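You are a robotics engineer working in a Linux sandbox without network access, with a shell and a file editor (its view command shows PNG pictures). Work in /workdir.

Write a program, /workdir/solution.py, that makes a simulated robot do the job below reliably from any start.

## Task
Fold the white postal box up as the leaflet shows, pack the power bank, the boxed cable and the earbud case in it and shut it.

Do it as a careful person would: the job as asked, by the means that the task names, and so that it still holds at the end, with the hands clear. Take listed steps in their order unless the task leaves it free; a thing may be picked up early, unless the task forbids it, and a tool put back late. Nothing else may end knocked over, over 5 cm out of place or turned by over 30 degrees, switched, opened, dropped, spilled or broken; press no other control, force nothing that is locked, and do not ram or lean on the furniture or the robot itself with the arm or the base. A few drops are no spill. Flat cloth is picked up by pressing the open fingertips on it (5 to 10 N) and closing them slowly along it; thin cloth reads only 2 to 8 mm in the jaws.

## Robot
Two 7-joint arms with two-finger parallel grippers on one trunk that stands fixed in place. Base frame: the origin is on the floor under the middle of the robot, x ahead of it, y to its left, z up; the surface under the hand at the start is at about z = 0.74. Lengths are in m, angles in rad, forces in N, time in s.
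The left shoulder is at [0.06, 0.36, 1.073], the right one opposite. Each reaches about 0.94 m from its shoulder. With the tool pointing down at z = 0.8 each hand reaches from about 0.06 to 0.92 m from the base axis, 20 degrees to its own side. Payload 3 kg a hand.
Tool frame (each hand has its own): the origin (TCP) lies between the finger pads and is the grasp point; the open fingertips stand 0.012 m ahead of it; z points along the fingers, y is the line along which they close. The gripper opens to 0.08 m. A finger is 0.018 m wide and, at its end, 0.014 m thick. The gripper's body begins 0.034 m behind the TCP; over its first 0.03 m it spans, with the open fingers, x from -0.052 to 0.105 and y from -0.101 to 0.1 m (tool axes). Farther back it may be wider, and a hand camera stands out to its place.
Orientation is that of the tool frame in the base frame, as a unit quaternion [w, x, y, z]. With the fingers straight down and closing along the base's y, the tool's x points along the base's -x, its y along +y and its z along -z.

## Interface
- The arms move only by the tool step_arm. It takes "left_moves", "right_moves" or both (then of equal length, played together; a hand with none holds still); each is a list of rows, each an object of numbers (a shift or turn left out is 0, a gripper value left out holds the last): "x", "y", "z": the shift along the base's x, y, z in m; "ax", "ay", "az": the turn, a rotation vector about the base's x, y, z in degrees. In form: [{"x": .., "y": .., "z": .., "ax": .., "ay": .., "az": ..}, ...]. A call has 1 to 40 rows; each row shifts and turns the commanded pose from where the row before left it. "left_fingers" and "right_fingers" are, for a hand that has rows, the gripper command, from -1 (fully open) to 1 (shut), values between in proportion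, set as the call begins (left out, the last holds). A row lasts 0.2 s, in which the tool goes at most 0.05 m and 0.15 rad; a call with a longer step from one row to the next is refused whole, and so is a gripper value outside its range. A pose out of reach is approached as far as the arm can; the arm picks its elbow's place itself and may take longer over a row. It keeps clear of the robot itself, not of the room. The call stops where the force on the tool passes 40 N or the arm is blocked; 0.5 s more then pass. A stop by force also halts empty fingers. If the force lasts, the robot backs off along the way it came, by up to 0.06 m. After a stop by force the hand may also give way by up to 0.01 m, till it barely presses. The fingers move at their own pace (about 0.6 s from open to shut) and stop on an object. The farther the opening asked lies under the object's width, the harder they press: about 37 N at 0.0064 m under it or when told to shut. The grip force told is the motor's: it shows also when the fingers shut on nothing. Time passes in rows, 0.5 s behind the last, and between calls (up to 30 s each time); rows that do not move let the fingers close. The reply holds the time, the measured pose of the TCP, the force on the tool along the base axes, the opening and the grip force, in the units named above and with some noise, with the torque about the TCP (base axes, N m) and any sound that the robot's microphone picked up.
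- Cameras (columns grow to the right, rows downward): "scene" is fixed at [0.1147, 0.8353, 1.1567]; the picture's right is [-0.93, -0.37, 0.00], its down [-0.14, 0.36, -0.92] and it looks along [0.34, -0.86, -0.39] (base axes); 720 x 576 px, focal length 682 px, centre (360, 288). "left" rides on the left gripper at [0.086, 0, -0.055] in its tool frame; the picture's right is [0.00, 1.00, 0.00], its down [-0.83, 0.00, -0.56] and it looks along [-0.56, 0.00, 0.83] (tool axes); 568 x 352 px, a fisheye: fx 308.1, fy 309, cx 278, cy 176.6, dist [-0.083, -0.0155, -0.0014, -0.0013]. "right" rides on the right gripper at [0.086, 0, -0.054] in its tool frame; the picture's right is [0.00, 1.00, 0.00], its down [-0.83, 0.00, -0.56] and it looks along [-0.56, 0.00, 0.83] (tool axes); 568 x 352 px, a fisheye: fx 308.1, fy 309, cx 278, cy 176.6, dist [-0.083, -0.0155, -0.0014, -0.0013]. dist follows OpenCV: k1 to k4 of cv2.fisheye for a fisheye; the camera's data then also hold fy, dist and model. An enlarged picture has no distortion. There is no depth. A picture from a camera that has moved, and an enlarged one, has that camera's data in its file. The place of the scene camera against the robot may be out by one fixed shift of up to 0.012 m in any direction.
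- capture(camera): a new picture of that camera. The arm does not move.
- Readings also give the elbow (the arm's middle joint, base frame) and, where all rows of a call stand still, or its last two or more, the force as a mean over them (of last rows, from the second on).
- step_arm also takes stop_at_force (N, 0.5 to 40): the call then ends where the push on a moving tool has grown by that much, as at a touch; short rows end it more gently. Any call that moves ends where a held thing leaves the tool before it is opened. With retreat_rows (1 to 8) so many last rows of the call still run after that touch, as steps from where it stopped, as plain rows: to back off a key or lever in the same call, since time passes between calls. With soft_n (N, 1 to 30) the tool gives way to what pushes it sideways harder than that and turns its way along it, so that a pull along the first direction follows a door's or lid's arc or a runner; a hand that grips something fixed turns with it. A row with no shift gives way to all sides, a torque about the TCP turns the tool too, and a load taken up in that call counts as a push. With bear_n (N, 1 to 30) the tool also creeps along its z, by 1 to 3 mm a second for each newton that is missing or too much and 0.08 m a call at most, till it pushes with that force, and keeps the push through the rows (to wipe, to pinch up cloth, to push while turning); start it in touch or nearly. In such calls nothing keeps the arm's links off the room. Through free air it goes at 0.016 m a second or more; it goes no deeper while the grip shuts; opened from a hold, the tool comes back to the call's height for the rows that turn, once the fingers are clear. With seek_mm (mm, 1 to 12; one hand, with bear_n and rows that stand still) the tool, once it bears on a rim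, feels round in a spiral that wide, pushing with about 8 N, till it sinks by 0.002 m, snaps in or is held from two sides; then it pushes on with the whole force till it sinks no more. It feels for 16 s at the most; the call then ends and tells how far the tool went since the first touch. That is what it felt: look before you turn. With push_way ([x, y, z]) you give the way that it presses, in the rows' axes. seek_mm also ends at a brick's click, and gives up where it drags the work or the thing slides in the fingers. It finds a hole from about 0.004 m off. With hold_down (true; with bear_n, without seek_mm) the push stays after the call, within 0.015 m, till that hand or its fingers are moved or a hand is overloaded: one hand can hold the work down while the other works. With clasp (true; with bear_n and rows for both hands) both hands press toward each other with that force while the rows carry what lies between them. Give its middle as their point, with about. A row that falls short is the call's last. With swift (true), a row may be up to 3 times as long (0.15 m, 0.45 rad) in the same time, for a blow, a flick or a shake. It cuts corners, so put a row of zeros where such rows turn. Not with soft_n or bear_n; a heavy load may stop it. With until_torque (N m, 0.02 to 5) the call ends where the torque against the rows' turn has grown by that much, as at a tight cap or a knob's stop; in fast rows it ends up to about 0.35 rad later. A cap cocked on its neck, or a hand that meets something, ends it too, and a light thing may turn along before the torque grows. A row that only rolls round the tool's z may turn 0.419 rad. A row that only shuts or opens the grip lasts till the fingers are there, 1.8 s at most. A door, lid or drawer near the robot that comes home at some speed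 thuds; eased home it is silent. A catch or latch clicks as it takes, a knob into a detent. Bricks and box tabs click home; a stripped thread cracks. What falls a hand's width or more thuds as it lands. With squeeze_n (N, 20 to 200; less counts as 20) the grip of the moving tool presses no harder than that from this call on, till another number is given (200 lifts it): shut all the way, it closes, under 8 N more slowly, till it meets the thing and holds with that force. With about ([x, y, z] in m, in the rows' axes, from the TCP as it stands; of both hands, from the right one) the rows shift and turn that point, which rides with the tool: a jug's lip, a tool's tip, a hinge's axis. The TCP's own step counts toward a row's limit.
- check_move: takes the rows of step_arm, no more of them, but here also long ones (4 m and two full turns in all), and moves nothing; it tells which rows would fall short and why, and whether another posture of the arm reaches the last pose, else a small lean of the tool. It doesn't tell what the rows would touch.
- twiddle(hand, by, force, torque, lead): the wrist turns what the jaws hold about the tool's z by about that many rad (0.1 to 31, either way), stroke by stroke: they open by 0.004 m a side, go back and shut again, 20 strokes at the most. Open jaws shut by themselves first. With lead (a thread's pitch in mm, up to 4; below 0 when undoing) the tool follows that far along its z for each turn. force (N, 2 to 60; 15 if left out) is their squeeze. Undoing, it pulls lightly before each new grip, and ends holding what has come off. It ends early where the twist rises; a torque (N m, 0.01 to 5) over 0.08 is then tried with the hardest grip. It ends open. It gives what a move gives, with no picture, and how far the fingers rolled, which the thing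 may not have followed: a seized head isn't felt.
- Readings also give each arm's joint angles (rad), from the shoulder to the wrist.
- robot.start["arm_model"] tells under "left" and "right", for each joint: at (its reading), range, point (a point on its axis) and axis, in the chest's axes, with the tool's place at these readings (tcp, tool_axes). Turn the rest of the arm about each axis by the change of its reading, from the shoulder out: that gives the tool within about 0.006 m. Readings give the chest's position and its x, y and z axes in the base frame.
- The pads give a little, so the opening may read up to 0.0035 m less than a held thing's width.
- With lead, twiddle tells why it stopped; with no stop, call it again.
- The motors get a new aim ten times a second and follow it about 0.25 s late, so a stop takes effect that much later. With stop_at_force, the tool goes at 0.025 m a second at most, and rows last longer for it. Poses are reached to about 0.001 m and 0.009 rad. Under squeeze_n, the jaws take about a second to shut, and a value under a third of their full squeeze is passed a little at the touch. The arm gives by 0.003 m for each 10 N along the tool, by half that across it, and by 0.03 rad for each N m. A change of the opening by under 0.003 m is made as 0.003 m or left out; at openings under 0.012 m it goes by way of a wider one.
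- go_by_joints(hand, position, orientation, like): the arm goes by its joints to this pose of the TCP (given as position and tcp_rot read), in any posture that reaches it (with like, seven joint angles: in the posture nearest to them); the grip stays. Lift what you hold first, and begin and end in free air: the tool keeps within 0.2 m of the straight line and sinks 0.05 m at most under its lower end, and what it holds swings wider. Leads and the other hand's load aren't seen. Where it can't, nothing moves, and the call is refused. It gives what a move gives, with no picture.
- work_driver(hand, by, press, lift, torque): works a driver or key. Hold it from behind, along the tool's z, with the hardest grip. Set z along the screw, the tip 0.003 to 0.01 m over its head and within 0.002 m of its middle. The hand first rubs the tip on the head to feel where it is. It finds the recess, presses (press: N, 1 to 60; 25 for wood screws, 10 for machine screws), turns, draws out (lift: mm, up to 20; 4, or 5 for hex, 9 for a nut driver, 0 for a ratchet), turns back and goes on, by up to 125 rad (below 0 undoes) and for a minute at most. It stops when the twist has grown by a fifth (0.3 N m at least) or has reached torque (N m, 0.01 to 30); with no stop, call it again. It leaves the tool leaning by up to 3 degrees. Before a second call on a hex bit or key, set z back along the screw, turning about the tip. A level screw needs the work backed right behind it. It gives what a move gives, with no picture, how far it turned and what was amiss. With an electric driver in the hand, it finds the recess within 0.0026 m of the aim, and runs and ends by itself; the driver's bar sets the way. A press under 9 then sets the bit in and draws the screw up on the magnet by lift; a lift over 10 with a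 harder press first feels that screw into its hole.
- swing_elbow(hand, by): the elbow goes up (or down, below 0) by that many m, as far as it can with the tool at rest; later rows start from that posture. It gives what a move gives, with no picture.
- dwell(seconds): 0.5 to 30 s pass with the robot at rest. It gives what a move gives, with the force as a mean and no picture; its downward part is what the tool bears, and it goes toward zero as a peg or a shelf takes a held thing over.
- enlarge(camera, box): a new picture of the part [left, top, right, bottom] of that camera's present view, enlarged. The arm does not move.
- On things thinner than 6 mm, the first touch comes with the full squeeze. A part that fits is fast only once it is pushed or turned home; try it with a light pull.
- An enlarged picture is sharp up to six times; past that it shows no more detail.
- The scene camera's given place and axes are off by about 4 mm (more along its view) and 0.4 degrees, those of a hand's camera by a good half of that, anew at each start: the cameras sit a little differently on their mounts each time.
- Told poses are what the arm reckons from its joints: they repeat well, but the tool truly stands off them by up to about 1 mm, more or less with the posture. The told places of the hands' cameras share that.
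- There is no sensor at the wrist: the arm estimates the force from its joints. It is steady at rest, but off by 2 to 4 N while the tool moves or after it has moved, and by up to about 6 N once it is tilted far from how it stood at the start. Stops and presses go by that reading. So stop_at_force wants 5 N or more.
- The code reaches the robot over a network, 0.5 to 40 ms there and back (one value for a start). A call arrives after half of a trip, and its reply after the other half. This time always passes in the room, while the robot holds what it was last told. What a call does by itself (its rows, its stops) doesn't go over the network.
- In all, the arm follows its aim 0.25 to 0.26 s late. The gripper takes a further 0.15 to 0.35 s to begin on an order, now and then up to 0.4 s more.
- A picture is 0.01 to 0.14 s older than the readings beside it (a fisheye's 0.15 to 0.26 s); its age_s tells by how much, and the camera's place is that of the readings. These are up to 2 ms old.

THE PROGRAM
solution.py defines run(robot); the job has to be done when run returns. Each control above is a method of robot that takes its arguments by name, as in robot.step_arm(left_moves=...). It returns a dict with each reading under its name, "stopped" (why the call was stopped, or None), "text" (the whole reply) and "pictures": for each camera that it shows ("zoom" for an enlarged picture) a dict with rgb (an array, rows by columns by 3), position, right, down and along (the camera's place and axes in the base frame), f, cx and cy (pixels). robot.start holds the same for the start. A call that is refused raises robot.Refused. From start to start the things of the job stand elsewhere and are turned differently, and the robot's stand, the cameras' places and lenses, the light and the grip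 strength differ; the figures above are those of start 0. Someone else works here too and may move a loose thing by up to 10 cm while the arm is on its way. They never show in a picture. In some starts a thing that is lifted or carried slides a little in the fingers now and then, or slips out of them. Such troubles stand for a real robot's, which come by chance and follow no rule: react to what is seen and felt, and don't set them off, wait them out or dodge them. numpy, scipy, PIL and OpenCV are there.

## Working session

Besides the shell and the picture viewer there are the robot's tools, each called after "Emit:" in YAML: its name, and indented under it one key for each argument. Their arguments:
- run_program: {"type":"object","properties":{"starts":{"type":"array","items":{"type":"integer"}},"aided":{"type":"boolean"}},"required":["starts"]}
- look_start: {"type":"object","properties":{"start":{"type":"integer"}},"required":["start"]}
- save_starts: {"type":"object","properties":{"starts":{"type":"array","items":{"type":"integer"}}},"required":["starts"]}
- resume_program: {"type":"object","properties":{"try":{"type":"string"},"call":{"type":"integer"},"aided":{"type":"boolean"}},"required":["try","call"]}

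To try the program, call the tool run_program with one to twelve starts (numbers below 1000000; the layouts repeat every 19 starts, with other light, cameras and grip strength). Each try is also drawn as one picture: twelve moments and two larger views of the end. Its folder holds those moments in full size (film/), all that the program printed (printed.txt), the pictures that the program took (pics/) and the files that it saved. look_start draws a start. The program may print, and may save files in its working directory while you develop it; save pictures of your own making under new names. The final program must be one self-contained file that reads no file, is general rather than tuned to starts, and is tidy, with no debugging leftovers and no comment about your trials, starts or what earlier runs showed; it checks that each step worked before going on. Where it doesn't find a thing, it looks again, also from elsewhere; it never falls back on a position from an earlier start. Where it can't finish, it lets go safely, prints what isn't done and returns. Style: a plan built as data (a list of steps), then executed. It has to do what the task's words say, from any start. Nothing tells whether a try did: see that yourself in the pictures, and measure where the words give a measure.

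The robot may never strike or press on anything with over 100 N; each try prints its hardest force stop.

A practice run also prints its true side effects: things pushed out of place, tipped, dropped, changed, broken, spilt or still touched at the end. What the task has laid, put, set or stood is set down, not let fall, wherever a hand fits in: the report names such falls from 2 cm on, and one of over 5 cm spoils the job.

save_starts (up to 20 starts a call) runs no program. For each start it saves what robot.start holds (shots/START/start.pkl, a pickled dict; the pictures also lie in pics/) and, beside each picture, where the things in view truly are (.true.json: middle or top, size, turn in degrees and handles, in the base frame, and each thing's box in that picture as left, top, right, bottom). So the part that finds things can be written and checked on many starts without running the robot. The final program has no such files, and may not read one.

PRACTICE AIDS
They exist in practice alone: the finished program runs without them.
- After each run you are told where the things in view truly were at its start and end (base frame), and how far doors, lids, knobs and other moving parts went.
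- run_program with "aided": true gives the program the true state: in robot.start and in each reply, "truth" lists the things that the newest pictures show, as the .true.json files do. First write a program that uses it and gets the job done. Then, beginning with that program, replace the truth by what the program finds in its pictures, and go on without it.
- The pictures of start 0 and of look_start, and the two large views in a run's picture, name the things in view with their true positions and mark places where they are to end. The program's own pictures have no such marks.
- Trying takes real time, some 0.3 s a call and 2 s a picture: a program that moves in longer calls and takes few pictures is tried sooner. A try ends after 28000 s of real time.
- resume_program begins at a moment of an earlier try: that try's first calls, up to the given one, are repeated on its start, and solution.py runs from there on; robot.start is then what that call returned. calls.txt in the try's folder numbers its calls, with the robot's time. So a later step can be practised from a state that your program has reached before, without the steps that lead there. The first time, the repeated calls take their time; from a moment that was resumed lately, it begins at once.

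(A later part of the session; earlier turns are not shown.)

```bash
cd /workdir && sed -n 275,660p dev/fold.py
```

```text
        self.arms.wait(0.5)
        close_ups = list(map(self.picture, HANDS))
        state = fitted(find_box(self.state, pictures, range(-178, 180, 3), True, np.inf), pictures, PLACE)
        mounts = {key: 2.5 if i < 3 else 0.3 for hand in HANDS for i, key in enumerate(MOUNTS[hand])}
        self.believe(fitted(state, pictures + close_ups, {**PLACE, **mounts}, (6, 3, 2)), pictures + close_ups)
        self.table, self.within = find_table(self.state, pictures)
        lost = self.find_items(pictures + close_ups)
        require(not lost, "not found: " + ", ".join(lost))

    def take_stock(self):
        """After a mishap: lets go, finds the box and the items anew, and puts the box back where it is worked."""
        self.let_go()
        if not self.target:
            return
        self.freshen()
        pictures = self.overview()
        self.find_items(pictures)
        self.find_box_again(pictures)
        self.freshen()
        self.look(*HANDS)
        if self.state["back wall"] < 20 and self.astray() > 30:
            self.clear_the_way()
            self.drag()

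    # ------------------------------------------------------------ making room

    def outline_of(self, name):
        (length, width), item = ITEMS[name], self.items[name]
        return rectangle(Frame(*item.middle, item.angle), -length / 2, length / 2, -width / 2, width / 2)

    def on_the_way(self, share):
        """The state with the box dragged that share of the way to its target. One hand pressed on it
        hardly turns it, so while loose walls stand in the way of the other a small turn is left as it is."""
        spin = (self.target["yaw"] - self.state["yaw"] + 180) % 360 - 180
        if self.height("floor") >= 30 and not self.state["wall top"]:
            spin -= np.clip(spin, -6, 6)
        return {**self.state, "yaw": self.state["yaw"] + share * spin,
                **{key: self.state[key] + share * (self.target[key] - self.state[key]) for key in "xy"}}

    def astray(self):
        """How far the box's ends lie off their target; along the box it matters half as much."""
        ends = np.array([(0, -175, 0), (0, 300, 0)])
        return np.abs((placed(self.on_the_way(1)).local(self.box.world(ends)) - ends) * (1, 0.5, 0)).max()

    def make_room(self, work):
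        """Picks a place for the box where the hands reach all that this work needs, and clears it."""
        def cost(target):
            box, strain = placed(target), 0
            cramped = patch([rectangle(box, work.bed, 202, -195, 320)]) & ~self.table
            for hand, points in ((box.lid_hand, work.lid_wrist), (box.front_hand, work.front_wrist)):
                for point in points:
                    distance = from_shoulder(hand, box.world((*point, 0))[:2])
                    strain += max(ELBOW_ROOM - distance, 0, distance - REACH)
            return abs(target["x"] - wish["x"]) + abs(target["y"] - wish["y"]) / 2 + CELL * cramped.sum() / 20 + 30 * strain

        mirror, self.room = self.box.mirror, work.room
        wish = self.target or {"x": 0.5, "y": -0.06 * mirror, "yaw": 90 - 90 * mirror}
        self.target = min(({**wish, "x": x, "y": y * mirror} for x in steps(0.35, 0.72, 0.005) for y in steps(-0.26, 0.08, 0.01)), key=cost)
        self.clear_the_way()

    def clear_the_way(self):
        """Sets aside the items that lie where the box is dragged and worked, or too close to a shoulder."""
        needed = patch([rectangle(placed(self.target), *sides) for sides in self.room])
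        for share in steps(0, 1, 0.2):
            needed |= footprint(self.on_the_way(share), 20)
        for name in sorted(ITEMS, key=lambda name: -abs(self.items[name].middle[1])):
            in_the_way = (patch([self.outline_of(name)]) & needed).any() or off_shoulder(self.items[name].middle).any()
            if in_the_way and not self.in_box(name):
                hand, lean = self.approach(name)
                taken = needed | ~self.table | patch([self.outline_of(other) for other in ITEMS if other != name], 15)
                room = cv2.distanceTransform(np.uint8(~taken), cv2.DIST_L2, 5) * CELL * 1000
                handy = (GRID[..., 0] > 0.39) & (np.abs(GRID[..., 1] - 0.35 * OWN_SIDE[hand]) < 0.27) & (from_shoulder(hand, GRID) < 0.74)
                spots = GRID[handy & (room > ITEMS[name][0] / 2 + 20)]
                require(len(spots), "there is no room for the %s" % name)
                spot = spots[np.linalg.norm(spots - self.items[name].middle, axis=1).argmin()]
                self.pick(hand, name, LOW)
                self.put(hand, name, ROOM.pose((*1000 * spot, 0), 0, (lean, 0)), LOW)
                self.withdraw(hand)

    def take_by_wall(self):
        """Takes the finished front wall between the jaws. Returns the hand's pose for any state of the box."""
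        hand = self.box.front_hand
        self.withdraw(self.box.lid_hand)
        self.go(hand, [self.box.pose((0, -73.2, z), 0) for z in (130, 60)], jaws={hand: 36})
        self.go(hand, [self.box.pose((0, -73.2, 25), 0)], pace=10)
        self.insist(hand, self.arms.aim[hand], jaws={hand: 0}, squeeze_n=20, rest=6)
        require(self.arms.opening(hand) > 5, "the front wall isn't in the jaws")
        return {hand: lambda box: box.pose((0, -73.2, 26), 0)}

    def take_by_pressing(self):
        """Presses fingertips on the card; once walls stand in the way one hand has to do. The wrists go
        ahead of the fingertips, which would otherwise dig in. Returns each hand's pose for any state of the box."""
        spots, grips = {self.box.lid_hand: ((0, 205), -90)}, {}
        if self.height("floor") < 30:
            spots[self.box.front_hand] = (0, -50), 90
        else:
            self.withdraw(self.box.front_hand)
        for hand, (spot, yaw) in spots.items():
            lean = 0, 8 * np.sign(self.box.local(placed(self.on_the_way(1)).world((*spot, 0)))[1] - spot[1])
            self.press(hand, spot, yaw, lean, 11, 60)
            point = self.box.local(self.arms.aim[hand][0] + self.arms.aim[hand][1][:, 2] * TIP / 1000)
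            grips[hand] = partial(Frame.pose, point=point, yaw=yaw, lean=lean)
        return grips

    def drag(self):
        """Slides the box toward its target, and looks how far it has come."""
        by_wall = self.state["wall top"] > 0
        grips = self.take_by_wall() if by_wall else self.take_by_pressing()
        states = [self.on_the_way(share) for share in steps(0, 1, min(2 / self.astray(), 0.5))]
        with suppress(Failed):
            self.arms.move({hand: [grip(placed(state)) for state in states] for hand, grip in grips.items()}, **({} if by_wall else {"bear_n": 9}))
        self.state = min(states, key=lambda state: sum(np.linalg.norm(grip(placed(state))[0] - self.arms.aim[hand][0]) for hand, grip in grips.items()))
        if by_wall:
            self.insist(self.box.front_hand, self.arms.aim[self.box.front_hand], jaws={self.box.front_hand: 36}, squeeze_n=200)
        self.arms.move({hand: [self.raised(self.arms.aim[hand], 60)] for hand in grips}, pace=20, rest=1)
        for hand in grips:
            self.arms.reckon(hand)
        self.freshen()
        self.find_box_again(self.views(*HANDS))

    def square_up(self, tolerance):
        self.freshen()
        self.look(self.box.front_hand)
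        for limit in (tolerance, 7, tolerance, tolerance, tolerance):
            if self.astray() <= limit:
                break
            self.drag()
        require(self.astray() < tolerance + 5 + 10 * self.attempt, "the box doesn't follow the fingers")

    # ------------------------------------------------------------ handling the items

    def withdraw(self, hand):
        """Takes the hand up and to its own side, clear of the box and the leaflet."""
        self.rise(hand, 170)
        place, rot = self.arms.aim[hand]
        y = OWN_SIDE[hand] * max(0.33, OWN_SIDE[hand] * self.state["y"] + 0.25)
        self.go(hand, [(np.array([max(self.target["x"], 0.43), y, place[2]]), rot)])

    def in_jaws(self, hand, name):
        return abs(self.arms.opening(hand) - ITEMS[name][1]) < 5

    def look_at(self, hand, name):
        near = np.linalg.norm(GRID - self.items[name].middle, axis=-1) < 0.17
        seen = find_item(self.state, self.picture(hand), name, self.within & near)
        require(seen, "the %s isn't where it was expected" % name)
        self.items[name] = seen

    def approach(self, name, offset=0):
        """Brings a hand over the item, `offset` mm from its middle toward what is to be its back end. Close to
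        the shoulder the wrist leans away from it, along the item. Returns the hand and that lean."""
        hand = HANDS[int(self.items[name].middle[1] < 0)]
        side, blocked = OWN_SIDE[hand], self.within & ~self.table
        toward_camera = offset if hand == self.box.lid_hand else -offset

        def lean(yaw):
            return 20 * np.sign(off_shoulder(self.items[name].middle) @ (cos(yaw), sin(yaw), 0))

        def over(height, yaw):
            item = self.items[name]
            yaw += (item.angle - yaw + 90) % 180 - 90
            along = np.array([cos(yaw), sin(yaw)])
            return ROOM.pose((*(1000 * item.middle - toward_camera * along), height), yaw, lean(yaw) * along)

        def beside(height):
            place, rot = over(height, yaw)
            return place + off_shoulder(place), rot

        def awkward(yaw):
            place, rot = over(0, yaw)
            return abs(yaw * side + 60) + (patch([[place, place + 0.1 * rot[:, 0]]], 30) & blocked).sum()

        self.withdraw(OTHER[hand])
        self.withdraw(hand)
        yaw = min((y for y in self.items[name].angle + np.array([-360, -180, 0, 180]) if -180 < y * side < 60), key=awkward)
        (x, _, _), (place, rot) = self.arms.aim[hand][0], beside(170)
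        self.arms.by_joints(hand, (self.arms.aim[hand][0], rot), ELBOW_UP, yaw * side)
        self.go(hand, [(np.array([x, *place[1:]]), rot), beside(150)], jaws={hand: 80}, squeeze_n=200, rest=3)
        self.look_at(hand, name)
        for _ in range(4):
            before, height = self.items[name].middle, LOW if lean(yaw) else 60
            self.go(hand, [beside(height), over(height, yaw)], rest=3)
            self.look_at(hand, name)
            if np.linalg.norm(self.items[name].middle - before) < 0.008:
                break
        self.go(hand, [over(height, yaw)], jaws={hand: ITEMS[name][1] + 22})
        return hand, lean(yaw)

    def pick(self, hand, name, clearance):
        """Takes the item under the hand across its width."""
        place, rot = self.arms.aim[hand]
        foot = np.array([*place[:2], TABLE_Z + TIP / 1000]), rot
        self.go(hand, [self.raised(foot, GRIP)], pace=5, stop_at_force=12)
        self.arms.grip(hand, 0, squeeze_n=20)
        self.arms.wait(0.5)
        require(self.in_jaws(hand, name), "the %s isn't in the jaws" % name)
        self.load = hand, name, foot, clearance

    def put(self, hand, name, foot, clearance, offset=None):
        """Carries the item with the fingertips at the height of `clearance`, and sets it down over `foot`.
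        `offset` tells where along it the item has to be held for that."""
        def over(height):
            return foot[0] + [0, 0, (GRIP + height) / 1000], foot[1]

        length, width = ITEMS[name]
        place, rot = self.raised(self.arms.aim[hand], clearance)
        back = np.array([min(place[0], foot[0][0] + 0.06), *place[1:]])
        path = [self.raised(self.arms.aim[hand], LOW), (place + off_shoulder(place), rot), (back + off_shoulder(back), rot)]
        self.go(hand, [*path, self.raised(foot, clearance)], pace=20, spin=7, rest=2)
        require(self.in_jaws(hand, name), "the %s has slipped out" % name)
        if offset is not None:
            expected = length / 2 - (offset if hand == self.box.lid_hand else -offset)
            reach = sticking_out(self.state, self.picture(hand), name, self.arms.pose(hand))
            require(abs(reach - expected) < 9, "the %s has slid by %.0f mm in the jaws" % (name, reach - expected))
        try:
            self.go(hand, [over(-2)], pace=5, stop_at_force=7)
        except Failed:
            require(self.arms.pose(hand)[0][2] < over(12)[0][2], "the %s doesn't reach the bottom" % name)
        self.load, self.items[name] = None, self.items[name]._replace(middle=foot[0][:2])
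        self.arms.grip(hand, width + 7, squeeze_n=200)
        self.rise(hand, pace=20)
        self.go(hand, [self.raised(self.arms.aim[hand], 130)], jaws={hand: 80}, rest=2)
        self.look_at(hand, name)

    def in_box(self, name):
        return (np.abs(self.box.local((*self.items[name].middle, 0))[:2]) < (100, 75)).all()

    def packed(self, name):
        (x, y, _), item = BERTHS[name], self.items[name]
        off = self.box.local((*item.middle, 0))[:2] - (x, y)
        return abs(off[0]) < 9 and abs(off[1]) < 12 and abs(sin(item.angle - self.state["yaw"])) > cos(12)

    def pack(self, name):
        x, y, offset = BERTHS[name]
        self.clear_the_way()
        self.look(self.box.front_hand)
        hand, lean = self.approach(name, offset)
        require(not lean, "the %s lies too close to the shoulder" % name)
        if not self.packed(name):
            self.pick(hand, name, 65)
            self.put(hand, name, self.box.pose((x, y + offset, 2 * HALF), 90 if hand == self.box.front_hand else -90), 65, offset)
        self.withdraw(hand)
        require(self.packed(name), "the %s isn't in its place" % name)

    # ------------------------------------------------------------ working a flap

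    def meet_edge(self, hand, flap, length, push):
        """Feels for the table beside the flap's edge and slides the pad's corner lightly along it against that edge.
        Returns how far inside the edge the hand is then aimed."""
        self.go(hand, [flap.pose(length + 6, SAFE)], jaws={hand: flap.width}, rest=1)
        self.arms.reckon(hand)
        self.go(hand, [flap.pose(length + 5, 8)], pace=20)
        free = self.arms.force(hand)
        self.go(hand, [flap.pose(length + 4, -1.8)], pace=3)
        inset, level = 1.5, np.clip(flap.corner(self.arms.pose(hand))[1], -0.3, 1.7) - 1
        self.go(hand, [flap.pose(length + 4, level)])
        while inset < 16:
            self.go(hand, [flap.pose(length - inset, level)], pace=2)
            felt = self.arms.force(hand) - free
            lack = push - felt @ flap.outward
            if lack < 2:
                break
            inset, level = inset + min(0.4 * lack, 3), level + np.clip(0.2 * (felt[2] - 4), -0.8, 1.2)
        return inset

    def lift_flap(self, hand, flap, edges, push):
        """Pushes the pad against the flap's edge and takes it along `edges` by friction."""
        length, give, path = edges[0][0], 0.45 * push, []
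        inset = self.meet_edge(hand, flap, length, push)
        for along, up, slope in edges[1:]:
            deep, lead = give + push * min(slope / 95, 0.4), min(slope / 4, 4)
            path.append(flap.pose(along - deep * cos(slope) - lead * sin(slope) + give - inset,
                                  up - deep * sin(slope) + lead * cos(slope) - 0.5))
        self.go(hand, path, pace=6)
        self.go(hand, [flap.pose(length + 6, 0.7 * up)], pace=10)

    def strokes(self, name, least):
        """Calls for strokes, each from a fresh hold, till the panel's edge stays `least` mm over the table."""
        for push in PUSHES:
            if self.height(name) < least:
                self.holds.clear()
                yield push
        require(self.height(name) >= least, "the %s is lifted by only %.0f mm" % (name, self.height(name)))

    def push_flap(self, hand, flap, length, last, dwell):
        """Pushes a flap that stands a little open on to `last` degrees and lets it come back."""
        def behind(a):
            if a <= 90:
                return flap.pose((length - 3) * cos(a) + HALF * sin(a), max(2.0, HALF + length * sin(a) - 8 - 6 * cos(a)))
            return flap.pose((length - 8) * cos(a) + HALF * sin(a), HALF + (length - 8) * sin(a) - HALF * cos(a))

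        self.go(hand, [flap.pose(length + 8, SAFE)], jaws={hand: flap.width})
        self.go(hand, [flap.pose(length + 8, 20), flap.pose(length + 6, 3)], pace=15)
        self.go(hand, [behind(a) for a in steps(18, last, 7)], pace=7)
        if dwell:
            self.wait(dwell)
        self.go(hand, [behind(a) for a in steps(last, last / 2 - 12, 12)[1:]], pace=15)

    def check_angle(self, hand, name, least):
        self.look(hand)
        require(self.state[name] >= least, "the %s stands at only %.0f degrees" % (name, self.state[name]))

    # ------------------------------------------------------------ the folds

    def tilt_floor(self):
        """Bends the near crease from the other end: the near side is held on the table, and the floor
        is tilted up by the far side, which already stands a little open."""
        hand = self.box.front_hand

        def behind(tilt, bend):
            along, up, slope = chain((203.2, 45), (tilt, bend))
            return flap.pose(along + HALF * sin(slope), max(up - 10, 3))

        self.hold(self.box.lid_hand, (-115, 22), 0, (0, 0), HOLD, 60)
        flap = Flap(self.box, (-101.6, -32), (1, 0), 90, 10, 50)
        arc = [behind(a, 42 + 3 * self.attempt - a / 8) for a in steps(0, 42, 3)]
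        self.unsure.update({"near side": range(50), "far side": range(70)})
        self.go(hand, [self.in_lane(flap.pose(256, SAFE), -120), flap.pose(256, SAFE)], jaws={hand: flap.width})
        self.go(hand, [flap.pose(256, 20), flap.pose(254, 3)], pace=15)
        self.go(hand, [behind(0, 15), *arc], pace=7)
        self.wait(4)
        self.go(hand, [*arc[::-1], flap.pose(256, 20)], pace=12)
        self.leave(hand, -120)
        self.stand_back(self.box.lid_hand)
        self.look(hand)

    def lift_side(self, side):
        hand, name = self.box.front_hand, SIDES[side] + "side"
        if side < 0 and self.height(name) < 3 and self.attempt % 2 == 0:
            self.tilt_floor()
        for push in self.strokes(name, 8):
            self.hold(self.box.lid_hand, (0, 28), -90, (0, 20), HOLD)
            flap = Flap(self.box, (101.6 * side, -32), (side, 0), 90, 22)
            self.unsure[name] = ANY_ANGLE
            self.go(hand, [self.in_lane(flap.pose(51, SAFE), -120)])
            self.lift_flap(hand, flap, [chain([45], [a]) for a in steps(0, 60, 2.5)], push)
            self.leave(hand, -120)
            self.look(hand)

    def fold_side(self, side):
        hand, name = self.box.front_hand, SIDES[side] + "side"
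        self.lift_side(side)
        self.hold(self.box.lid_hand, (0, 45), -90, (0, 4), HOLD)
        flap = Flap(self.box, (101.6 * side, -52), (side, 0), 90, 20)
        self.unsure.update({name: ANY_ANGLE, **{SIDES[side] + ear: range(-38, 4) for ear in ("front ear", "back ear")}})
        self.go(hand, [self.in_lane(flap.pose(53, SAFE), -110)])
        self.push_flap(hand, flap, 45, 156, 15)
        self.leave(hand, -110)
        self.check_angle(hand, name, 82)

    def fold_ear(self, side, end):
        """end: -1 for a front ear, 1 for a back ear. The shut fingers lean away from the ear, so
        that they push it low down and don't tip the side that it hangs on. They rise a little
        as it passes square, so that its corner doesn't catch in a slot of the floor."""
        hand, name = self.box.front_hand, SIDES[side] + ("front ear" if end < 0 else "back ear")

        def behind(a, gap=0, z=11):
            off = 8.7 * abs(cos(a)) + 13 * abs(sin(a)) + HALF + gap
            inward, outward = 36 * sin(a) - off * cos(a), 36 * cos(a) + off * sin(a)
            lean = side * 6 * cos(a), end * 17 * max(sin(a), 0)
            return self.box.pose((side * (101.6 - inward), end * (73.1 + outward), z), 0, lean)

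        if end < 0:
            self.hold(self.box.lid_hand, (0, 105), -90, (0, 4), 20)
        else:
            self.hold(self.box.lid_hand, (0, 250), -90, (0, 20), 22)
        self.unsure[name] = [*range(-60, -26), *range(10, 124)]      # splayed out as before, or pushed in
        self.go(hand, [self.in_lane(behind(-40, 4, 150), -150), behind(-40, 4, SAFE)], jaws={hand: 0})
        self.go(hand, [behind(-40, 4)], pace=25)
        self.go(hand, [behind(a, 0, 11 + max(5 - abs(a - 105) / 8, 0)) for a in steps(-40, 154, 10)], pace=9)
        self.wait(6)
        self.go(hand, [behind(a, 0, 11 + (154 - a) / 20) for a in steps(154, 65, 15)[1:]], pace=15)
        self.check_angle(hand, name, 78)

    def lift_front(self):
        hand = self.box.front_hand
        for push in self.strokes("front wall", 10):
            self.hold(self.box.lid_hand, (0, 45), -90, (0, 4), HOLD)
            flap = Flap(self.box, (-18, -76.6), (0, -1), 180, 22, 60)
            self.unsure["inner wall"] = range(60)
            self.lift_flap(hand, flap, [chain(FRONT, (0, a, min(a, 16))) for a in steps(0, 28, 1.6)], push)
            self.look(hand)

    def raise_front(self):
        hand = self.box.front_hand

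        def behind(angles, inset, tilt):
```

```bash
cd /workdir && cat dev/core.py dev/dbg.py dev/log.py
```

```text
"""Fold the postal box, pack the three things in it and shut it."""
from collections import namedtuple
from contextlib import suppress
from functools import partial
from itertools import product

import cv2
import numpy as np
from scipy.ndimage import binary_fill_holes
from scipy.optimize import least_squares
from scipy.spatial.transform import Rotation

HANDS = ("left", "right")
TABLE_Z = 0.74
DOWN = np.diag([-1.0, 1.0, -1.0])
ELBOW_UP = [0.0, -0.3, 0.0, 2.6, 0.0, 0.85, 0.0]
ELBOW_OUT = [-1.0, 0.65, 1.35, 2.5, -0.85, 0.85, 0.97]      # leaves room for the other wrist
TIP = 12            # the fingertips stand this far ahead of the TCP
SHOULDER = (0.06, 0.36)
ELBOW_ROOM = 0.305  # nearer to its shoulder than this, a hand can only stay low over the table
REACH = 0.785       # and farther from it, the wrist doesn't get


def sin(degrees):
    return np.sin(np.radians(degrees))


def cos(degrees):
    return np.cos(np.radians(degrees))


def turn(axis, degrees):
    return Rotation.from_euler(axis, degrees, degrees=True).as_matrix()


def steps(first, last, most):
    """Values from first to last, both included, at most `most` apart."""
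    return np.linspace(first, last, int(np.ceil(abs(last - first) / most)) + 1)


def off_shoulder(place):
    """The shortest shift that gives the elbow room with the hand at `place`."""
    way = np.array([place[0] - SHOULDER[0], place[1] - np.copysign(SHOULDER[1], place[1]), 0])
    return way * max(ELBOW_ROOM / np.linalg.norm(way) - 1, 0)


class Failed(Exception):
    """A step did not do what it should."""


class Slipped(Failed):
    """A move ended because what was between the jaws came free."""


# ---------------------------------------------------------------- moving the arms

class Arms:
    """Turns lists of poses (place in m, rotation matrix) into rows for step_arm."""

    def __init__(self, robot):
        self.robot = robot
        self.last, self.sounds = robot.start, ""
        self.aim = {hand: self.pose(hand) for hand in HANDS}

    def pose(self, hand):
        w, x, y, z = self.last[hand + "_tcp_rot"]
        return np.array(self.last[hand + "_position"]), Rotation.from_quat([x, y, z, w]).as_matrix()

    def force(self, hand):
        return np.array(self.last[hand + "_force"])

    def opening(self, hand):
        return 1000 * self.last[hand + "_opening"]

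    def rows(self, hand, poses, pace, spin):
        """The poses passed row by row, no more than `pace` mm and `spin` degrees apart."""
        out, (p, r) = [], self.aim[hand]
        for q, s in poses:
            w = Rotation.from_matrix(s @ r.T).as_rotvec()
            n = int(np.ceil(max(1e-6, 1000 * np.linalg.norm(q - p) / pace, np.degrees(np.linalg.norm(w)) / spin)))
            out += [(p + (q - p) * k / n, Rotation.from_rotvec(w * k / n).as_matrix() @ r) for k in range(1, n + 1)]
            p, r = q, s
        return out

    def deltas(self, hand, path):
        out, (p, r) = [], self.aim[hand]
        for q, s in path:
            w = Rotation.from_matrix(s @ r.T).as_rotvec(degrees=True)
            out.append(dict(zip(("x", "y", "z", "ax", "ay", "az"), map(float, (*(q - p), *w)))))
            p, r = q, s
        return out

    def move(self, goals, pace=40, spin=8, jaws=None, rest=0, **options):
        """Takes each hand of `goals` through its poses; `jaws` gives openings in mm."""
        paths = {hand: self.rows(hand, poses or [self.aim[hand]], pace, spin) for hand, poses in goals.items()}
        length = max(map(len, paths.values())) + rest
        paths = {hand: path + [path[-1]] * (length - len(path)) for hand, path in paths.items()}
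        for hand, width in (jaws or {}).items():
            options[hand + "_fingers"] = float(1 - width / 40)
        for i in range(0, length, 40):
            moves = {hand + "_moves": self.deltas(hand, path[i:i + 40]) for hand, path in paths.items()}
            self.last = self.robot.step_arm(**moves, **options)
            self.sounds += str(self.last.get("heard", ""))
            trouble = self.last["stopped"] or next((v for k, v in self.last.items() if "out of reach" in k), None)
            if trouble:
                self.aim.update({hand: self.pose(hand) for hand in paths})
                raise (Slipped if "left the tool" in trouble else Failed)("the arm stopped: %s" % trouble)
            self.aim.update({hand: path[i:i + 40][-1] for hand, path in paths.items()})

    def by_joints(self, hand, pose, posture, roll):
        """Takes the hand to the pose, if possible in that posture, with the wrist turned on by `roll` degrees."""
        x, y, z, w = map(float, Rotation.from_matrix(pose[1]).as_quat())
        like = [*posture[:6], posture[6] + float(np.radians(roll))]
        for _ in range(2):
            with suppress(self.robot.Refused):
                self.last = self.robot.go_by_joints(hand=hand, position=pose[0].tolist(), orientation=[w, x, y, z], like=like)
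                self.aim[hand] = self.pose(hand)
                return
            self.move({hand: [pose]})

    def reckon(self, hand):
        """For a hand at rest in free air: catches up with its true aim, which creeps a little under load."""
        if np.linalg.norm(self.aim[hand][0] - self.pose(hand)[0]) > 0.002:
            self.aim[hand] = self.pose(hand)

    def grip(self, hand, width, **options):
        self.move({hand: []}, jaws={hand: width}, **options)

    def wait(self, seconds):
        self.last = self.robot.dwell(seconds=seconds)


class Frame:
    """The box's own axes, in mm: origin on the table under the middle of its floor, x away from
    the robot, y toward the lid. With the lid on the robot's right they are a mirror image, and
    the two arms swap their parts."""

    def __init__(self, x, y, yaw):
        self.x, self.y, self.yaw = x, y, yaw
        self.mirror = 1 if cos(yaw) > 0 else -1
        self.origin = np.array([x, y, TABLE_Z])
        self.axes = turn("z", yaw) @ np.diag([self.mirror, 1, 1])
        self.lid_hand, self.front_hand = HANDS[::self.mirror]

    def world(self, point):
        return self.origin + np.asarray(point, float) @ self.axes.T / 1000

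    def local(self, point):
        return 1000 * (np.asarray(point, float) - self.origin) @ self.axes

    def pose(self, point, yaw, lean=(0, 0), part=(0, 0)):
        """The tool's pose that puts a part of the fingertips at `point`. The fingers point down, the
        camera is toward -x turned by `yaw`, and the wrist leans toward +x and +y by `lean` degrees.
        `part` is the way from the middle of the tips to that part, before the leaning."""
        tilt = turn("y", lean[0]) @ turn("x", -lean[1])
        place = np.asarray(point, float) - tilt @ [*part, -TIP]
        return self.world(place), self.axes @ tilt @ turn("z", yaw) @ DOWN @ np.diag([1, self.mirror, 1])

# ---- debugging helpers
HIDE=[]
np.set_printoptions(precision=1, suppress=True, linewidth=200)
PIV={'inner wall':(0,-.1285),'wall top':(0,-.1216),'front wall':(0,-.0766),'right front ear':(.1247,-.0731),'left front ear':(-.1247,-.0731),'right lid wing':(.097,.1933),'left lid wing':(-.097,.1933),'right back ear':(.1247,.0731),'left back ear':(-.1247,.0731),'right side':(.1016,0),'left side':(-.1016,0),'lid':(0,.1216),'lid flap':(0,.2646),'back wall':(0,.0766)}
def true_frame(th):
    A=[(0,0)];Bq=[th['white postal box']['centre'][:2]]
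    for k,v in PIV.items():
        t=th.get('white postal box '+k)
        if t and t['pivot'][2]<0.7435: A.append(v);Bq.append(t['pivot'][:2])
    if len(A)<4: return Frame(*Bq[0],th['white postal box']['yaw'])
    A=np.array(A);Bq=np.array(Bq);a=A-A.mean(0);b=Bq-Bq.mean(0)
    yaw=np.degrees(np.arctan2((a[:,0]*b[:,1]-a[:,1]*b[:,0]).sum(),(a*b).sum()))
    return Frame(*(Bq.mean(0)-turn('z',yaw)[:2,:2]@A.mean(0)),yaw)
def peek(job,tag='',cams=('scene',)):
    T={}
    for c in cams:
        if c=='zoom':
            sc=job.robot.start['pictures']['scene'] if 'scene' in job.robot.start.get('pictures',{}) else job.robot.capture(camera='scene')['pictures']['scene']
            d=job.box.world([0,20,30])-sc['position']; z=d@sc['along']; u,v=sc['cx']+sc['f']*(d@sc['right'])/z, sc['cy']+sc['f']*(d@sc['down'])/z; w=sc['f']*0.2/z
            r=job.robot.enlarge(camera='scene',box=[max(0,int(u-w)),max(0,int(v-w*.8)),min(720,int(u+w)),min(576,int(v+w*.8))])
        else: r=job.robot.capture(camera=c)
        for t in r.get('truth',[]): T[t['name']]=t
    bx=T.get('white postal box')
    ab=lambda k:''.join(w[0] if i<len(k.split())-1 else w[:4] for i,w in enumerate(k.split()))
    print('  ##',tag,'t=%.0f'%job.arms.last['clock'],bx and (job.box.local(bx['centre']),bx['yaw'],bx['tilt']),' '.join('%s=%.0f'%(ab(k[17:]),t['now']) for k,t in T.items() if 'now' in t and abs(t['now'])>1 and not any(w in k for w in HIDE)))
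    return T
def tell(job,hand,tag=''):
    a=job.arms; tip=lambda p:job.box.local(p[0]+p[1][:,2]*0.012)
    print('   ',tag,hand[0],tip(a.pose(hand)),'err',tip(a.pose(hand))-tip(a.aim[hand]),'F',a.force(hand)@job.box.axes,'o=%.1f'%a.opening(hand),*[(k,v) for k,v in a.last.items() if 'sound' in k or 'hear' in k or 'micro' in k])
def resync(job,hands=HANDS,dz=0.03):
    a=job.arms; a.last=job.robot.step_arm(**{h+'_moves':[{'z':dz/3}]*3+[{}]*2 for h in hands})
    a.aim.update({h:a.pose(h) for h in hands})
def swiv(job):
    o=[]
    for h in HANDS:
        sg=1 if h=='left' else -1; sh=np.array([.06,.36*sg,1.073]); p,r=job.arms.pose(h); u=p-0.21*r[:,2]-sh; u/=np.linalg.norm(u)
        e=np.array(job.arms.last[h+'_elbow'])-sh; up=np.array([0,0,1.])-u*u[2]; up/=np.linalg.norm(up)
        o.append(round(float(np.degrees(np.arctan2(e@np.cross(up,u)*sg,e@up)))))
    return o
def pad(job,hand,flap,tag=''):
    a=job.arms; p0,r0=flap.pose(0,0); c=r0.T@(flap.box.world((*flap.hinge,0))-p0)
    def at(p):
        q=flap.box.local(p[0]+p[1]@c); return np.array([(q[:2]-flap.hinge)@flap.out,q[2]])
    f=a.force(hand)@flap.box.axes; z=a.pose(hand)[1][:,2]@flap.box.axes
    print('   ',tag,'pad',at(a.pose(hand)),'cmd',at(a.aim[hand]),'tilt %.1f'%-np.degrees(np.arcsin(z[:2]@flap.out)),'F',np.array([f[:2]@flap.out,f[2]]),swiv(job))


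# ---- debugging wrapper
import pickle as _pk
CFG=dict(first=0,last=99,truth=False,state=None)
_STEP=[0]; _OUT=[]; _pr=print
def print(*a,**k):
    if k: return _pr(*a,**k)
    _pr('[%d]'%_STEP[0],*[str(x).strip()[:110] for x in a]); log('   PRINT',*a)
_LOG=open('log.txt','w'); _REC=[]
def _name(k,m):
    k=k[17:]
    for w,s in (('right ',1),('left ',-1)):
        if k.startswith(w): return SIDES[s*m]+k[len(w):].replace('lid wing','wing')
    return k
def _short(k): return ''.join(w[0] for w in k.split()[:-1])+k.split()[-1][:4]
def log(*a): print(*a,file=_LOG,flush=True)
class Spy:
    def __init__(s,robot):
        s.r=robot; s.start=robot.start; s.Refused=robot.Refused; s.n=CFG.get('call',0); s.T={}; s.job=None; s.fresh={}
    def __getattr__(s,k):
        def f(**kw):
            cmd={h:s.job.arms.aim[h][0]+sum(np.array([m['x'],m['y'],m['z']]) for m in kw[h+'_moves']) for h in HANDS if h+'_moves' in kw}
            if k=='go_by_joints': cmd={kw['hand']:np.array(kw['position'])}
            try: r=getattr(s.r,k)(**kw); s.n+=1
            except s.Refused as e: print('REFUSED',k,e); raise
            if k in('capture','enlarge'):
                for t in r.get('truth',[]): s.T[t['name']]=t; s.fresh[t['name']]=t
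                if kw['camera']!='scene': s.pic=(s.n,kw['camera']); _REC.append(('pic',s.n,kw['camera'],r.get('truth'),{h:s.job.arms.pose(h) for h in HANDS}))
            else:
                s.fresh={}; b=s.job.box; o=[]
                for h in HANDS:
                    w,x,y,z=r[h+'_tcp_rot']; R=Rotation.from_quat([x,y,z,w]).as_matrix(); F=np.array(r[h+'_force'])@b.axes
                    if h+'_moves' in kw or kw.get('hand')==h or abs(F).max()>6:
                        o.append('%s%s %s F%s o%.0f'%('*'*(h+'_moves' in kw or kw.get('hand')==h),'L' if h==b.lid_hand else 'W',b.local(np.array(r[h+'_position'])+R[:,2]*.012),np.round(F).astype(int),1000*r[h+'_opening'])+(' d%s'%(1000*(r[h+'_position']-cmd[h])@b.axes) if h in cmd and abs(F).max()<4 and 1000*np.linalg.norm(r[h+'_position']-cmd[h])>1.5 else ''))
                log('%d t%.0f'%(s.n,r['clock']),k[:4],*o,(r['stopped'] or '')[11:75],r.get('heard',''),*['e%d j%.1f'%(100*abs(r[h+'_elbow'][1]),r[h+'_joint angles'][5]) for h in HANDS])
                if r.get('heard'): print('    heard',r['heard'])
            return r
        return f
def true_state(j):
    T=j.robot.fresh
    if not T: return None
    if sum('postal box ' in k for k in T)<14 or 'white postal box' not in T: j.robot.capture(camera='scene')
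    st={}
    if 'white postal box' in T:
        b=true_frame(T); st={'x':b.x,'y':b.y,'yaw':b.yaw}
    st.update({_name(k,j.box.mirror):t['now'] for k,t in T.items() if 'now' in t})
    return st
def compare(j,tag,before,moved=()):
    pic=j.robot.pic; tr=true_state(j); st=j.state
    if tr is None: _OUT.extend('%s=%.0f'%(_short(k),st[k]) for k in moved); return
    _REC.append(('look',*pic,moved,before,dict(st),tr)); _pk.dump(_REC,open('rec.pkl','wb'))
    e=np.array([*j.box.local([tr['x'],tr['y'],0])[:2]*-1,(st['yaw']-tr['yaw']+180)%360-180]) if 'x' in tr else None
    s=' '.join('%s=%.0f/%.0f'%(_short(k),st[k],tr[k]) for k in PANELS if k in tr and (k in moved or abs(st[k]-tr[k])>5))+''.join(' %s=%.0f/?'%(_short(k),st[k]) for k in moved if k not in tr)
    if tag[0]=='M' or e is None or abs(e[:2]).max()>3.5 or abs(e[2])>0.8: print(tag,pic[0],e,s)
    elif moved: _OUT.append(' '.join('%s=%.0f/%s'%(_short(k),st[k],'%.0f'%tr[k] if k in tr else '?') for k in moved if k==list(moved)[0] or 'ear' not in k.split()))
    log('   LOOK',pic,e,s,'| x %.4f y %.4f yaw %.2f'%(st['x'],st['y'],st['yaw']))
    if CFG['truth']: st.update(tr)
_bel=Job.believe
def believe(j,guess,pictures):
    before=dict(guess); moved=dict(j.unsure); ok=False
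    try: _bel(j,guess,pictures); ok=True
    finally:
        compare(j,('look' if ok else 'MISFIT')+(' x%d'%len(pictures))*(len(pictures)>1),before,moved); log('   AGREE',sum(p.agreement(j.state) for p in pictures)/len(pictures))
Job.believe=believe
_so=sticking_out
def sticking_out(*a):
    r=_so(*a); log('   STICK',r); return r
_fi=find_item
def find_item(state,picture,name,within,*a):
    r=_fi(state,picture,name,within,*a); t=_SPY.fresh.get(name)
    if r and t: log('   ITEM',name,1000*(r.middle-t['centre'][:2]),'%.0f doubt %.1f'%((r.angle-t['yaw']+90)%180-90,r.doubt))
    return r
def _save(job,n):
    _pk.dump({**{k:v for k,v in job.__dict__.items() if k not in('robot','arms')},'items':{k:tuple(v) for k,v in job.items.items()},'aim':job.arms.aim,'call':job.robot.n},open('st%d.pkl'%n,'wb'))
def run(robot):
    global _SPY
    _SPY=spy=Spy(robot); job=spy.job=Job(spy)
    if CFG['state']:
        import base64,zlib; d=_pk.loads(zlib.decompress(base64.b64decode(CFG['state'])))
        job.arms.aim=d.pop('aim'); spy.n=d.pop('call'); job.__dict__.update(d); job.items={k:Place(*v) for k,v in job.items.items()}
    for number,(title,move,*arguments) in enumerate(PLAN):
        if not CFG['first']<=number<=CFG['last']: continue
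        _STEP[0]=number; log('=====',number,title,'call',spy.n)
        _save(job,number)
        if not carry_out(job,getattr(Job,move.__name__),arguments):
            with suppress(Failed,robot.Refused): job.let_go()
            _pr(*_OUT); print('NOT DONE'); return
    _pr(*_OUT); print('END call',spy.n,'t=%.0f'%job.arms.last['clock'])
    _save(job,CFG['last']+1)
```

```bash
cd /workdir && cat dev/eyes.py
```

```text
# ---------------------------------------------------------------- the things, in mm

HALF = 1.4          # half the card's thickness; the creases lie this high over the table
ITEMS = {"earbud case": (56, 44), "power bank": (98, 46), "boxed cable": (92, 44)}
ITEM_HEIGHT = 21
TINTS = {           # log(red / blue) and log(red / green), less those of the table
    "table": (0, 0), "card": (-0.44, -0.21),
    "earbud case": (-0.87, -0.06), "power bank": (0.3, 0.55), "boxed cable": (-1.1, -0.82),
}


def dotted(corners, gap=5):
    """Points all round a polygon, about `gap` apart."""
    ends = np.array(corners, float)
    return np.concatenate([a + (b - a) * t[:, None] for a, b in zip(ends, np.roll(ends, -1, 0))
                           for t in [np.linspace(0, 1, int(np.linalg.norm(b - a) / gap) + 1, endpoint=False)]])


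def cut_blank():
    """For each panel: the panel it hangs on, a point of its crease, the way out from there, its rim."""
    panels = {}
    for name, parent, crease, half in (
            ("floor", None, 1, [(101.6, -76.6), (101.6, 76.6)]),
            ("front wall", "floor", -76.6, [(102, -121.6), (102, -76.6)]),
            ("wall top", "front wall", -121.6, [(97, -128.5), (97, -119.8)]),
            ("inner wall", "wall top", -128.5, [(39, -172), (39, -175), (72, -175), (72, -172), (96, -172), (96, -128.5)]),
            ("back wall", "floor", 76.6, [(101, 76.6), (101, 121.6)]),
            ("lid", "back wall", 121.6, [(97, 121.6), (97, 264.6)]),
            ("lid flap", "lid", 264.6, [(92, 264.6), (81.5, 301.5)])):
        panels[name] = parent, (0, crease), (0, np.sign(crease)), dotted(half + [(-x, y) for x, y in half[::-1]])
    for side, word in SIDES.items():
        for name, parent, crease, corners in (
                ("side", "floor", (101.6, 0), [(101.6, -73.1), (146.5, -73.1), (146.5, 73.1), (101.6, 73.1)]),
                ("front ear", word + "side", (0, -73.1), [(104.5, -73.1), (104.5, -133), (136, -133), (145, -114), (145, -73.1)]),
                ("back ear", word + "side", (0, 73.1), [(104.5, 73.1), (145, 73.1), (145, 108), (136, 126), (104.5, 126)]),
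                ("wing", "lid", (97, 0), [(97, 126), (108, 131), (120, 143), (134, 168), (134, 244), (97, 258)])):
            crease = np.multiply(crease, (side, 1))
            panels[word + name] = parent, crease, np.sign(crease), dotted(np.multiply(corners, (side, 1))[::side])
    return panels


SIDES = {1: "far ", -1: "near "}
PANELS = cut_blank()
PLACE = {"x": 0.01, "y": 0.01, "yaw": 3}
MOUNTS = {hand: ["%s camera %d" % (hand, i) for i in range(6)] for hand in HANDS}


def placed(state):
    return Frame(state["x"], state["y"], state["yaw"])


def folded(state):
    """Each panel's rim and normal in the base frame, with the box placed and folded as `state` says."""
    box = placed(state)
    moves, faces = {None: (box.axes, 1000 * box.origin + [0, 0, HALF])}, {}
    for name, (parent, crease, out, rim) in PANELS.items():
        rot, shift = moves[parent]
        fold = cv2.Rodrigues(np.radians(state.get(name, 0)) * np.array([out[1], -out[0], 0.0]))[0]
        rot, shift = moves[name] = rot @ fold, shift + rot @ ((np.eye(3) - fold)[:, :2] @ crease)
        faces[name] = (rim @ rot[:, :2].T + shift) / 1000, rot[:, 2]
    return faces


def hanging_on(name):
    """The panel and all those that turn with it."""
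    return [name] + [n for child, panel in PANELS.items() if panel[0] == name for n in hanging_on(child)]


# ---------------------------------------------------------------- seeing

Place = namedtuple("Place", "middle angle doubt")
CELL = 0.0025
GRID = np.stack(np.meshgrid(np.arange(0.1, 1.1, CELL), np.arange(-0.9, 0.9, CELL), indexing="ij"), -1)


def sample(image, pixels):
    pixels = pixels.astype(np.float32)
    return cv2.remap(image, pixels[..., 0], pixels[..., 1], cv2.INTER_LINEAR)


def block(pose, *spans):
    """Points that fill a block, given by its spans in mm along the axes of a tool at `pose`."""
    return pose[0] + np.stack(np.meshgrid(*(np.linspace(*span, 7) for span in spans)), -1).reshape(-1, 3) @ pose[1].T / 1000


def cells(points):
    """Column and row in GRID of points of the base frame."""
    return np.round((np.asarray(points)[..., :2] - GRID[0, 0])[..., ::-1] / CELL).astype(np.int32)


class Picture:
    """A picture of a hand's camera, with its pixels sorted by their tint."""

    def __init__(self, hand, shot, state, hidden):
        """`hidden` lists clouds of points behind which nothing can be seen."""
        self.hand, self.shot = hand, shot
        rgb = shot["rgb"].astype(np.float32)
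        self.blue = cv2.GaussianBlur(rgb[..., 2], (0, 0), 0.7)
        level = np.log(cv2.GaussianBlur(rgb, (0, 0), 0.9) + 4)
        tint, lit = level[..., :1] - level[..., :0:-1], level.max(-1) > np.log(32)
        cover = np.zeros(lit.shape, np.uint8)
        for cloud in hidden:
            ahead = cloud[(cloud - shot["position"]) @ shot["along"] > 0.01]
            if len(ahead):
                cv2.fillConvexPoly(cover, cv2.convexHull(np.int32(self.project(state, ahead))), 1)
        lit &= cover == 0
        warm = lit & (tint[..., 0] > 0.36) & (np.abs(tint[..., 1] - 0.45 * tint[..., 0]) < 0.1)
        tint = tint - (np.median(tint[warm], 0) if warm.any() else (0.55, 0.25))
        off = np.array([np.hypot(tint[..., 0] - a, 1.5 * (tint[..., 1] - b)) for a, b in TINTS.values()])
        self.shows = {name: np.float32(lit & (off.argmin(0) == i) & (off[i] < (0.6 if name in ITEMS else 0.35))) for i, name in enumerate(TINTS)}
        self.shows["anything"] = np.float32(lit)

    def camera(self, state):
        """The camera's place and axes, corrected for how it sits on its mount."""
        axes = np.array([self.shot[key] for key in ("right", "down", "along")], float)
        error = np.array([state[key] for key in MOUNTS[self.hand]])
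        return self.shot["position"] + error[:3] @ axes / 1000, cv2.Rodrigues(np.radians(error[3:]))[0] @ axes

    def project(self, state, points):
        (place, axes), shot = self.camera(state), self.shot
        seen = (points - place) @ axes.T
        off = np.linalg.norm(seen[..., :2], axis=-1, keepdims=True) + 1e-9
        angle = np.arctan2(off, seen[..., 2:])
        near = np.minimum(angle, 1.15)
        radius = angle * np.polyval([*shot["dist"][::-1], 1], near ** 2)
        return seen[..., :2] / off * radius * (shot["f"], shot["fy"]) + (shot["cx"], shot["cy"])

    def from_above(self, state, name, height, grid=GRID):
        """Where on a level plane, `height` mm over the table, the picture shows that tint."""
        points = np.dstack([grid, np.full(grid.shape[:2], TABLE_Z + height / 1000)])
        return sample(self.shows[name], self.project(state, points)) > 0.5

    def standing(self, state, name, floor, grid):
        """Where that item stands on a level plane: its top shows there, and the table or the card doesn't show at its foot."""
        top, foot = floor + ITEM_HEIGHT - 3, floor + 7
        return self.from_above(state, name, top, grid) & ~self.from_above(state, "table", foot, grid) & ~self.from_above(state, "card", foot, grid)

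    def rims(self, state, faces):
        """The rim, in pixels, of each panel's face toward the camera."""
        place = self.camera(state)[0]
        rims = [rim + np.sign((place - rim[0]) @ normal) * HALF / 1000 * normal for rim, normal in faces.values()]
        return np.split(self.project(state, np.concatenate(rims)), np.cumsum([len(rim) for rim in rims])[:-1])

    def outline(self, state):
        """All rim points, the way out of their panel, that panel's name, and which lie on the white outline.
        The outside of the finished front is shaded and takes on the table's tint, so the white ends at its top."""
        faces = folded(state)
        rims = dict(zip(faces, self.rims(state, faces)))
        cover, ways = np.zeros(self.blue.shape, np.float32), []
        for rim in rims.values():
            cv2.fillPoly(cover, [np.int32(8 * rim)], 1, shift=3)
            way = (np.roll(rim, -1, 0) - np.roll(rim, 1, 0))[:, ::-1] * (1, -1) * np.sign(cv2.contourArea(np.float32(rim), True))
            ways.append(way / (np.linalg.norm(way, axis=1, keepdims=True) + 1e-9))
        rim, normal = faces["front wall"]
        if state["wall top"] and normal @ (self.camera(state)[0] - rim[0]) < 0:
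            for name, white in (("front wall", 0), ("wall top", 1)):
                cv2.fillPoly(cover, [np.int32(8 * rims[name])], white, shift=3)
        points, ways = np.concatenate(list(rims.values())), np.concatenate(ways)
        inside, *outside = sample(cover, points[:, None] + ways[:, None] * [[-2], [2.5], [6]]).T
        return points, ways, np.repeat(list(rims), list(map(len, rims.values()))), (inside > 0.5) & (np.max(outside, 0) < 0.2)

    def edges(self, state, reach, panels):
        """For points on the outline: their numbers, the nearby edge from card to table, and the way out."""
        points, ways, names, outer = self.outline(state)
        along = np.arange(-reach - 3, reach + 3.1, 0.5)
        across = points[:, None] + ways[:, None] * along[:, None]
        card, table, blue = (sample(image, across) for image in (self.shows["card"], self.shows["table"], self.blue))
        beyond = table + card * (names == "wall top")[:, None]
        drop = (blue[:, 5:-7] - blue[:, 7:-5]) * (card[:, :-12] > 0.5) * (beyond[:, 12:] > 0.5)
        best = (drop * (1 - 0.3 * np.abs(along[6:-6]) / reach)).argmax(1)
        weight = np.maximum(drop, 0) ** 2 * (np.abs(np.arange(drop.shape[1]) - best[:, None]) <= 2)
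        found = np.flatnonzero(outer & np.isin(names, panels) & (weight.max(1) > 25))
        offset = weight[found] @ along[6:-6] / weight[found].sum(1)
        return found, points[found] + ways[found] * offset[:, None], ways[found]

    def agreement(self, state, panels=tuple(PANELS)):
        """How many points of these panels' rims lie on an edge of the card, and how many pixels of their faces on card
        and on bare table. The outside of a wall is lit by the table and takes its tint, so that doesn't count against it."""
        faces, place = folded(state), self.camera(state)[0]
        cover, shaded = np.zeros((2, *self.blue.shape), np.uint8)
        for pixels, (name, (rim, normal)) in zip(self.rims(state, faces), faces.items()):
            if name in panels:
                outside = normal @ (place - rim[0]) < 0 and normal[2] > -0.5
                cv2.fillPoly(shaded if outside else cover, [np.int32(8 * pixels)], 1, shift=3)
        points, ways, names, _ = self.outline(state)
        across = (points[:, None] + ways[:, None] * [[-2], [2]])[np.isin(names, panels)]
        card, table, blue = (sample(image, across) for image in (self.shows["card"], self.shows["table"], self.blue))
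        step = np.clip(4 * np.abs(np.log((blue[:, 0] + 1) / (blue[:, 1] + 1))), 0, 1)
        return np.array([card[:, 0] @ (0.6 * table[:, 1] + 0.4 * step),
                         self.shows["card"][cover + shaded > 0].sum(), self.shows["table"][cover > shaded].sum()])


def fitted(state, pictures, leeway, reaches=(8, 4, 2), panels=tuple(PANELS)):
    """The state that lays the box's outline best on the pictures; `leeway` tells how far each number may be off."""
    def changed(by):
        return {**state, **{key: state[key] + step * size for (key, size), step in zip(leeway.items(), by)}}

    def misfit(by):
        trial = changed(by)
        faces = folded(trial)
        return np.concatenate([0.7 * by] + [((np.concatenate(picture.rims(trial, faces))[found] - edge) * way).sum(1)
                                            for picture, (found, edge, way) in zip(pictures, edges)])

    by = np.zeros(len(leeway))
    for reach in reaches:
        edges = [picture.edges(changed(by), reach, panels) for picture in pictures]
        by = np.clip(least_squares(misfit, by, loss="cauchy", f_scale=reach / 3, max_nfev=8).x, -4, 4)
    return changed(by)


def likeness(state, pictures, panels=tuple(PANELS)):
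    return sum(picture.agreement(state, panels) for picture in pictures) @ (1, 0.03, -0.06)


def find_box(state, pictures, yaws, within, reach):
    """The state with the box moved, by `reach` at most, to where its footprint matches the pictures best."""
    table = np.any([picture.from_above(state, "table", 2) for picture in pictures], 0)
    card = np.any([picture.from_above(state, "card", 2) for picture in pictures], 0)
    seen, best = np.float32(np.where(table, -1, card & within))[::2, ::2], (-np.inf, state)
    too_far = np.linalg.norm(GRID[::2, ::2] - (state["x"], state["y"]), axis=-1) > reach
    for yaw in yaws:
        shape = np.zeros((140, 140), np.float32)
        for rim, _ in folded({**state, "x": 0, "y": 0, "yaw": yaw}).values():
            cv2.fillPoly(shape, [np.int32(np.round(rim[:, 1::-1] / (2 * CELL) + 70))], 1)
        template = 2 * shape - cv2.dilate(shape, np.ones((9, 9)))
        scores = cv2.filter2D(seen, -1, template, borderType=cv2.BORDER_CONSTANT)
        scores[too_far] = -np.inf
        if scores.max() > best[0]:
            x, y = GRID[::2, ::2][np.unravel_index(scores.argmax(), scores.shape)]
            best = scores.max(), {**state, "x": x, "y": y, "yaw": yaw}
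    return best[1]


def find_table(state, pictures):
    """The cells of the table's top on which nothing tall stands, and all the cells within its edges.
    Wood that doesn't lie level with the top shows in a different cell in each picture."""
    wood, seen = (np.sum([picture.from_above(state, name, 0) for picture in pictures], 0) for name in ("table", "anything"))
    bare = np.uint8((wood > 0) & (2 * wood >= seen) | footprint(state, 10))
    bare = binary_fill_holes(cv2.morphologyEx(bare, cv2.MORPH_OPEN, np.ones((12, 12))))
    top = cv2.morphologyEx(np.uint8(bare), cv2.MORPH_OPEN, np.ones((100, 100)))
    require(top.any(), "the table isn't found")
    return top > 0, cv2.fillConvexPoly(np.zeros_like(top), cv2.convexHull(cv2.findNonZero(top)), 1) > 0


def find_item(state, picture, name, within):
    """The item's middle, the direction of its length, and by how many mm its size is off; None if it isn't in view."""
    def largest_patch(grid, allowed):
        patch = np.uint8(picture.standing(state, name, 0, grid) & allowed)
        _, labels, stats, _ = cv2.connectedComponentsWithStats(cv2.morphologyEx(patch, cv2.MORPH_CLOSE, np.ones((5, 5))))
        return grid[labels == 1 + stats[1:, 4].argmax()] if len(stats) > 1 else None

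    rough = largest_patch(GRID, within)
    if rough is None:
        return None
    grid = rough.mean(0) + np.stack(np.meshgrid(*[np.arange(-0.08, 0.08, 0.0006)] * 2, indexing="ij"), -1)
    column, row = np.moveaxis(np.clip(cells(grid), 0, np.array(within.shape[::-1]) - 1), -1, 0)
    patch = largest_patch(grid, within[row, column])
    if patch is None:
        return None
    middle, size, angle = cv2.minAreaRect(np.float32(1000 * patch))
    doubt = np.abs(np.sort(size)[::-1] - ITEMS[name]).max()
    return Place(np.array(middle) / 1000, (angle + 90 * (size[1] > size[0])) % 180, doubt) if doubt < 25 else None


def sticking_out(state, picture, name, pose):
    """How far the item in the jaws of a tool at `pose` reaches toward the camera, in mm."""
    along = np.arange(0, 85)
    line = (pose[0] + along[:, None] / 1000 * pose[1][:, 0])[None, :, :2]
    return (along * picture.standing(state, name, 1000 * (pose[0][2] - TABLE_Z) - TIP - 6, line)).max()


def measured(state, pictures, moved, leeway):
    """The state brought up to date with the pictures; `moved` gives, for panels that were moved, the angles to try.
    Two panels are tried together, more of them one after the other."""
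    loose = {panel for name in moved for panel in hanging_on(name)}
    if leeway:
        state = fitted(state, pictures, leeway, (20, 8, 3), [name for name in PANELS if name not in loose])
    groups = [list(moved)] if len(moved) == 2 else [[name] for name in moved]
    for number, names in enumerate(groups):
        later = {panel for (name,) in groups[number + 1:] for panel in hanging_on(name)}
        panels = [panel for panel in PANELS if panel not in later]
        trials = ({**state, **dict(zip(names, angles))} for angles in product(*(moved[name][::2 * len(names)] for name in names)))
        state = max(trials, key=lambda trial: likeness(trial, pictures, panels))
    return fitted(state, pictures, {**leeway, **dict.fromkeys(moved, 4)}, (4, 2))
```

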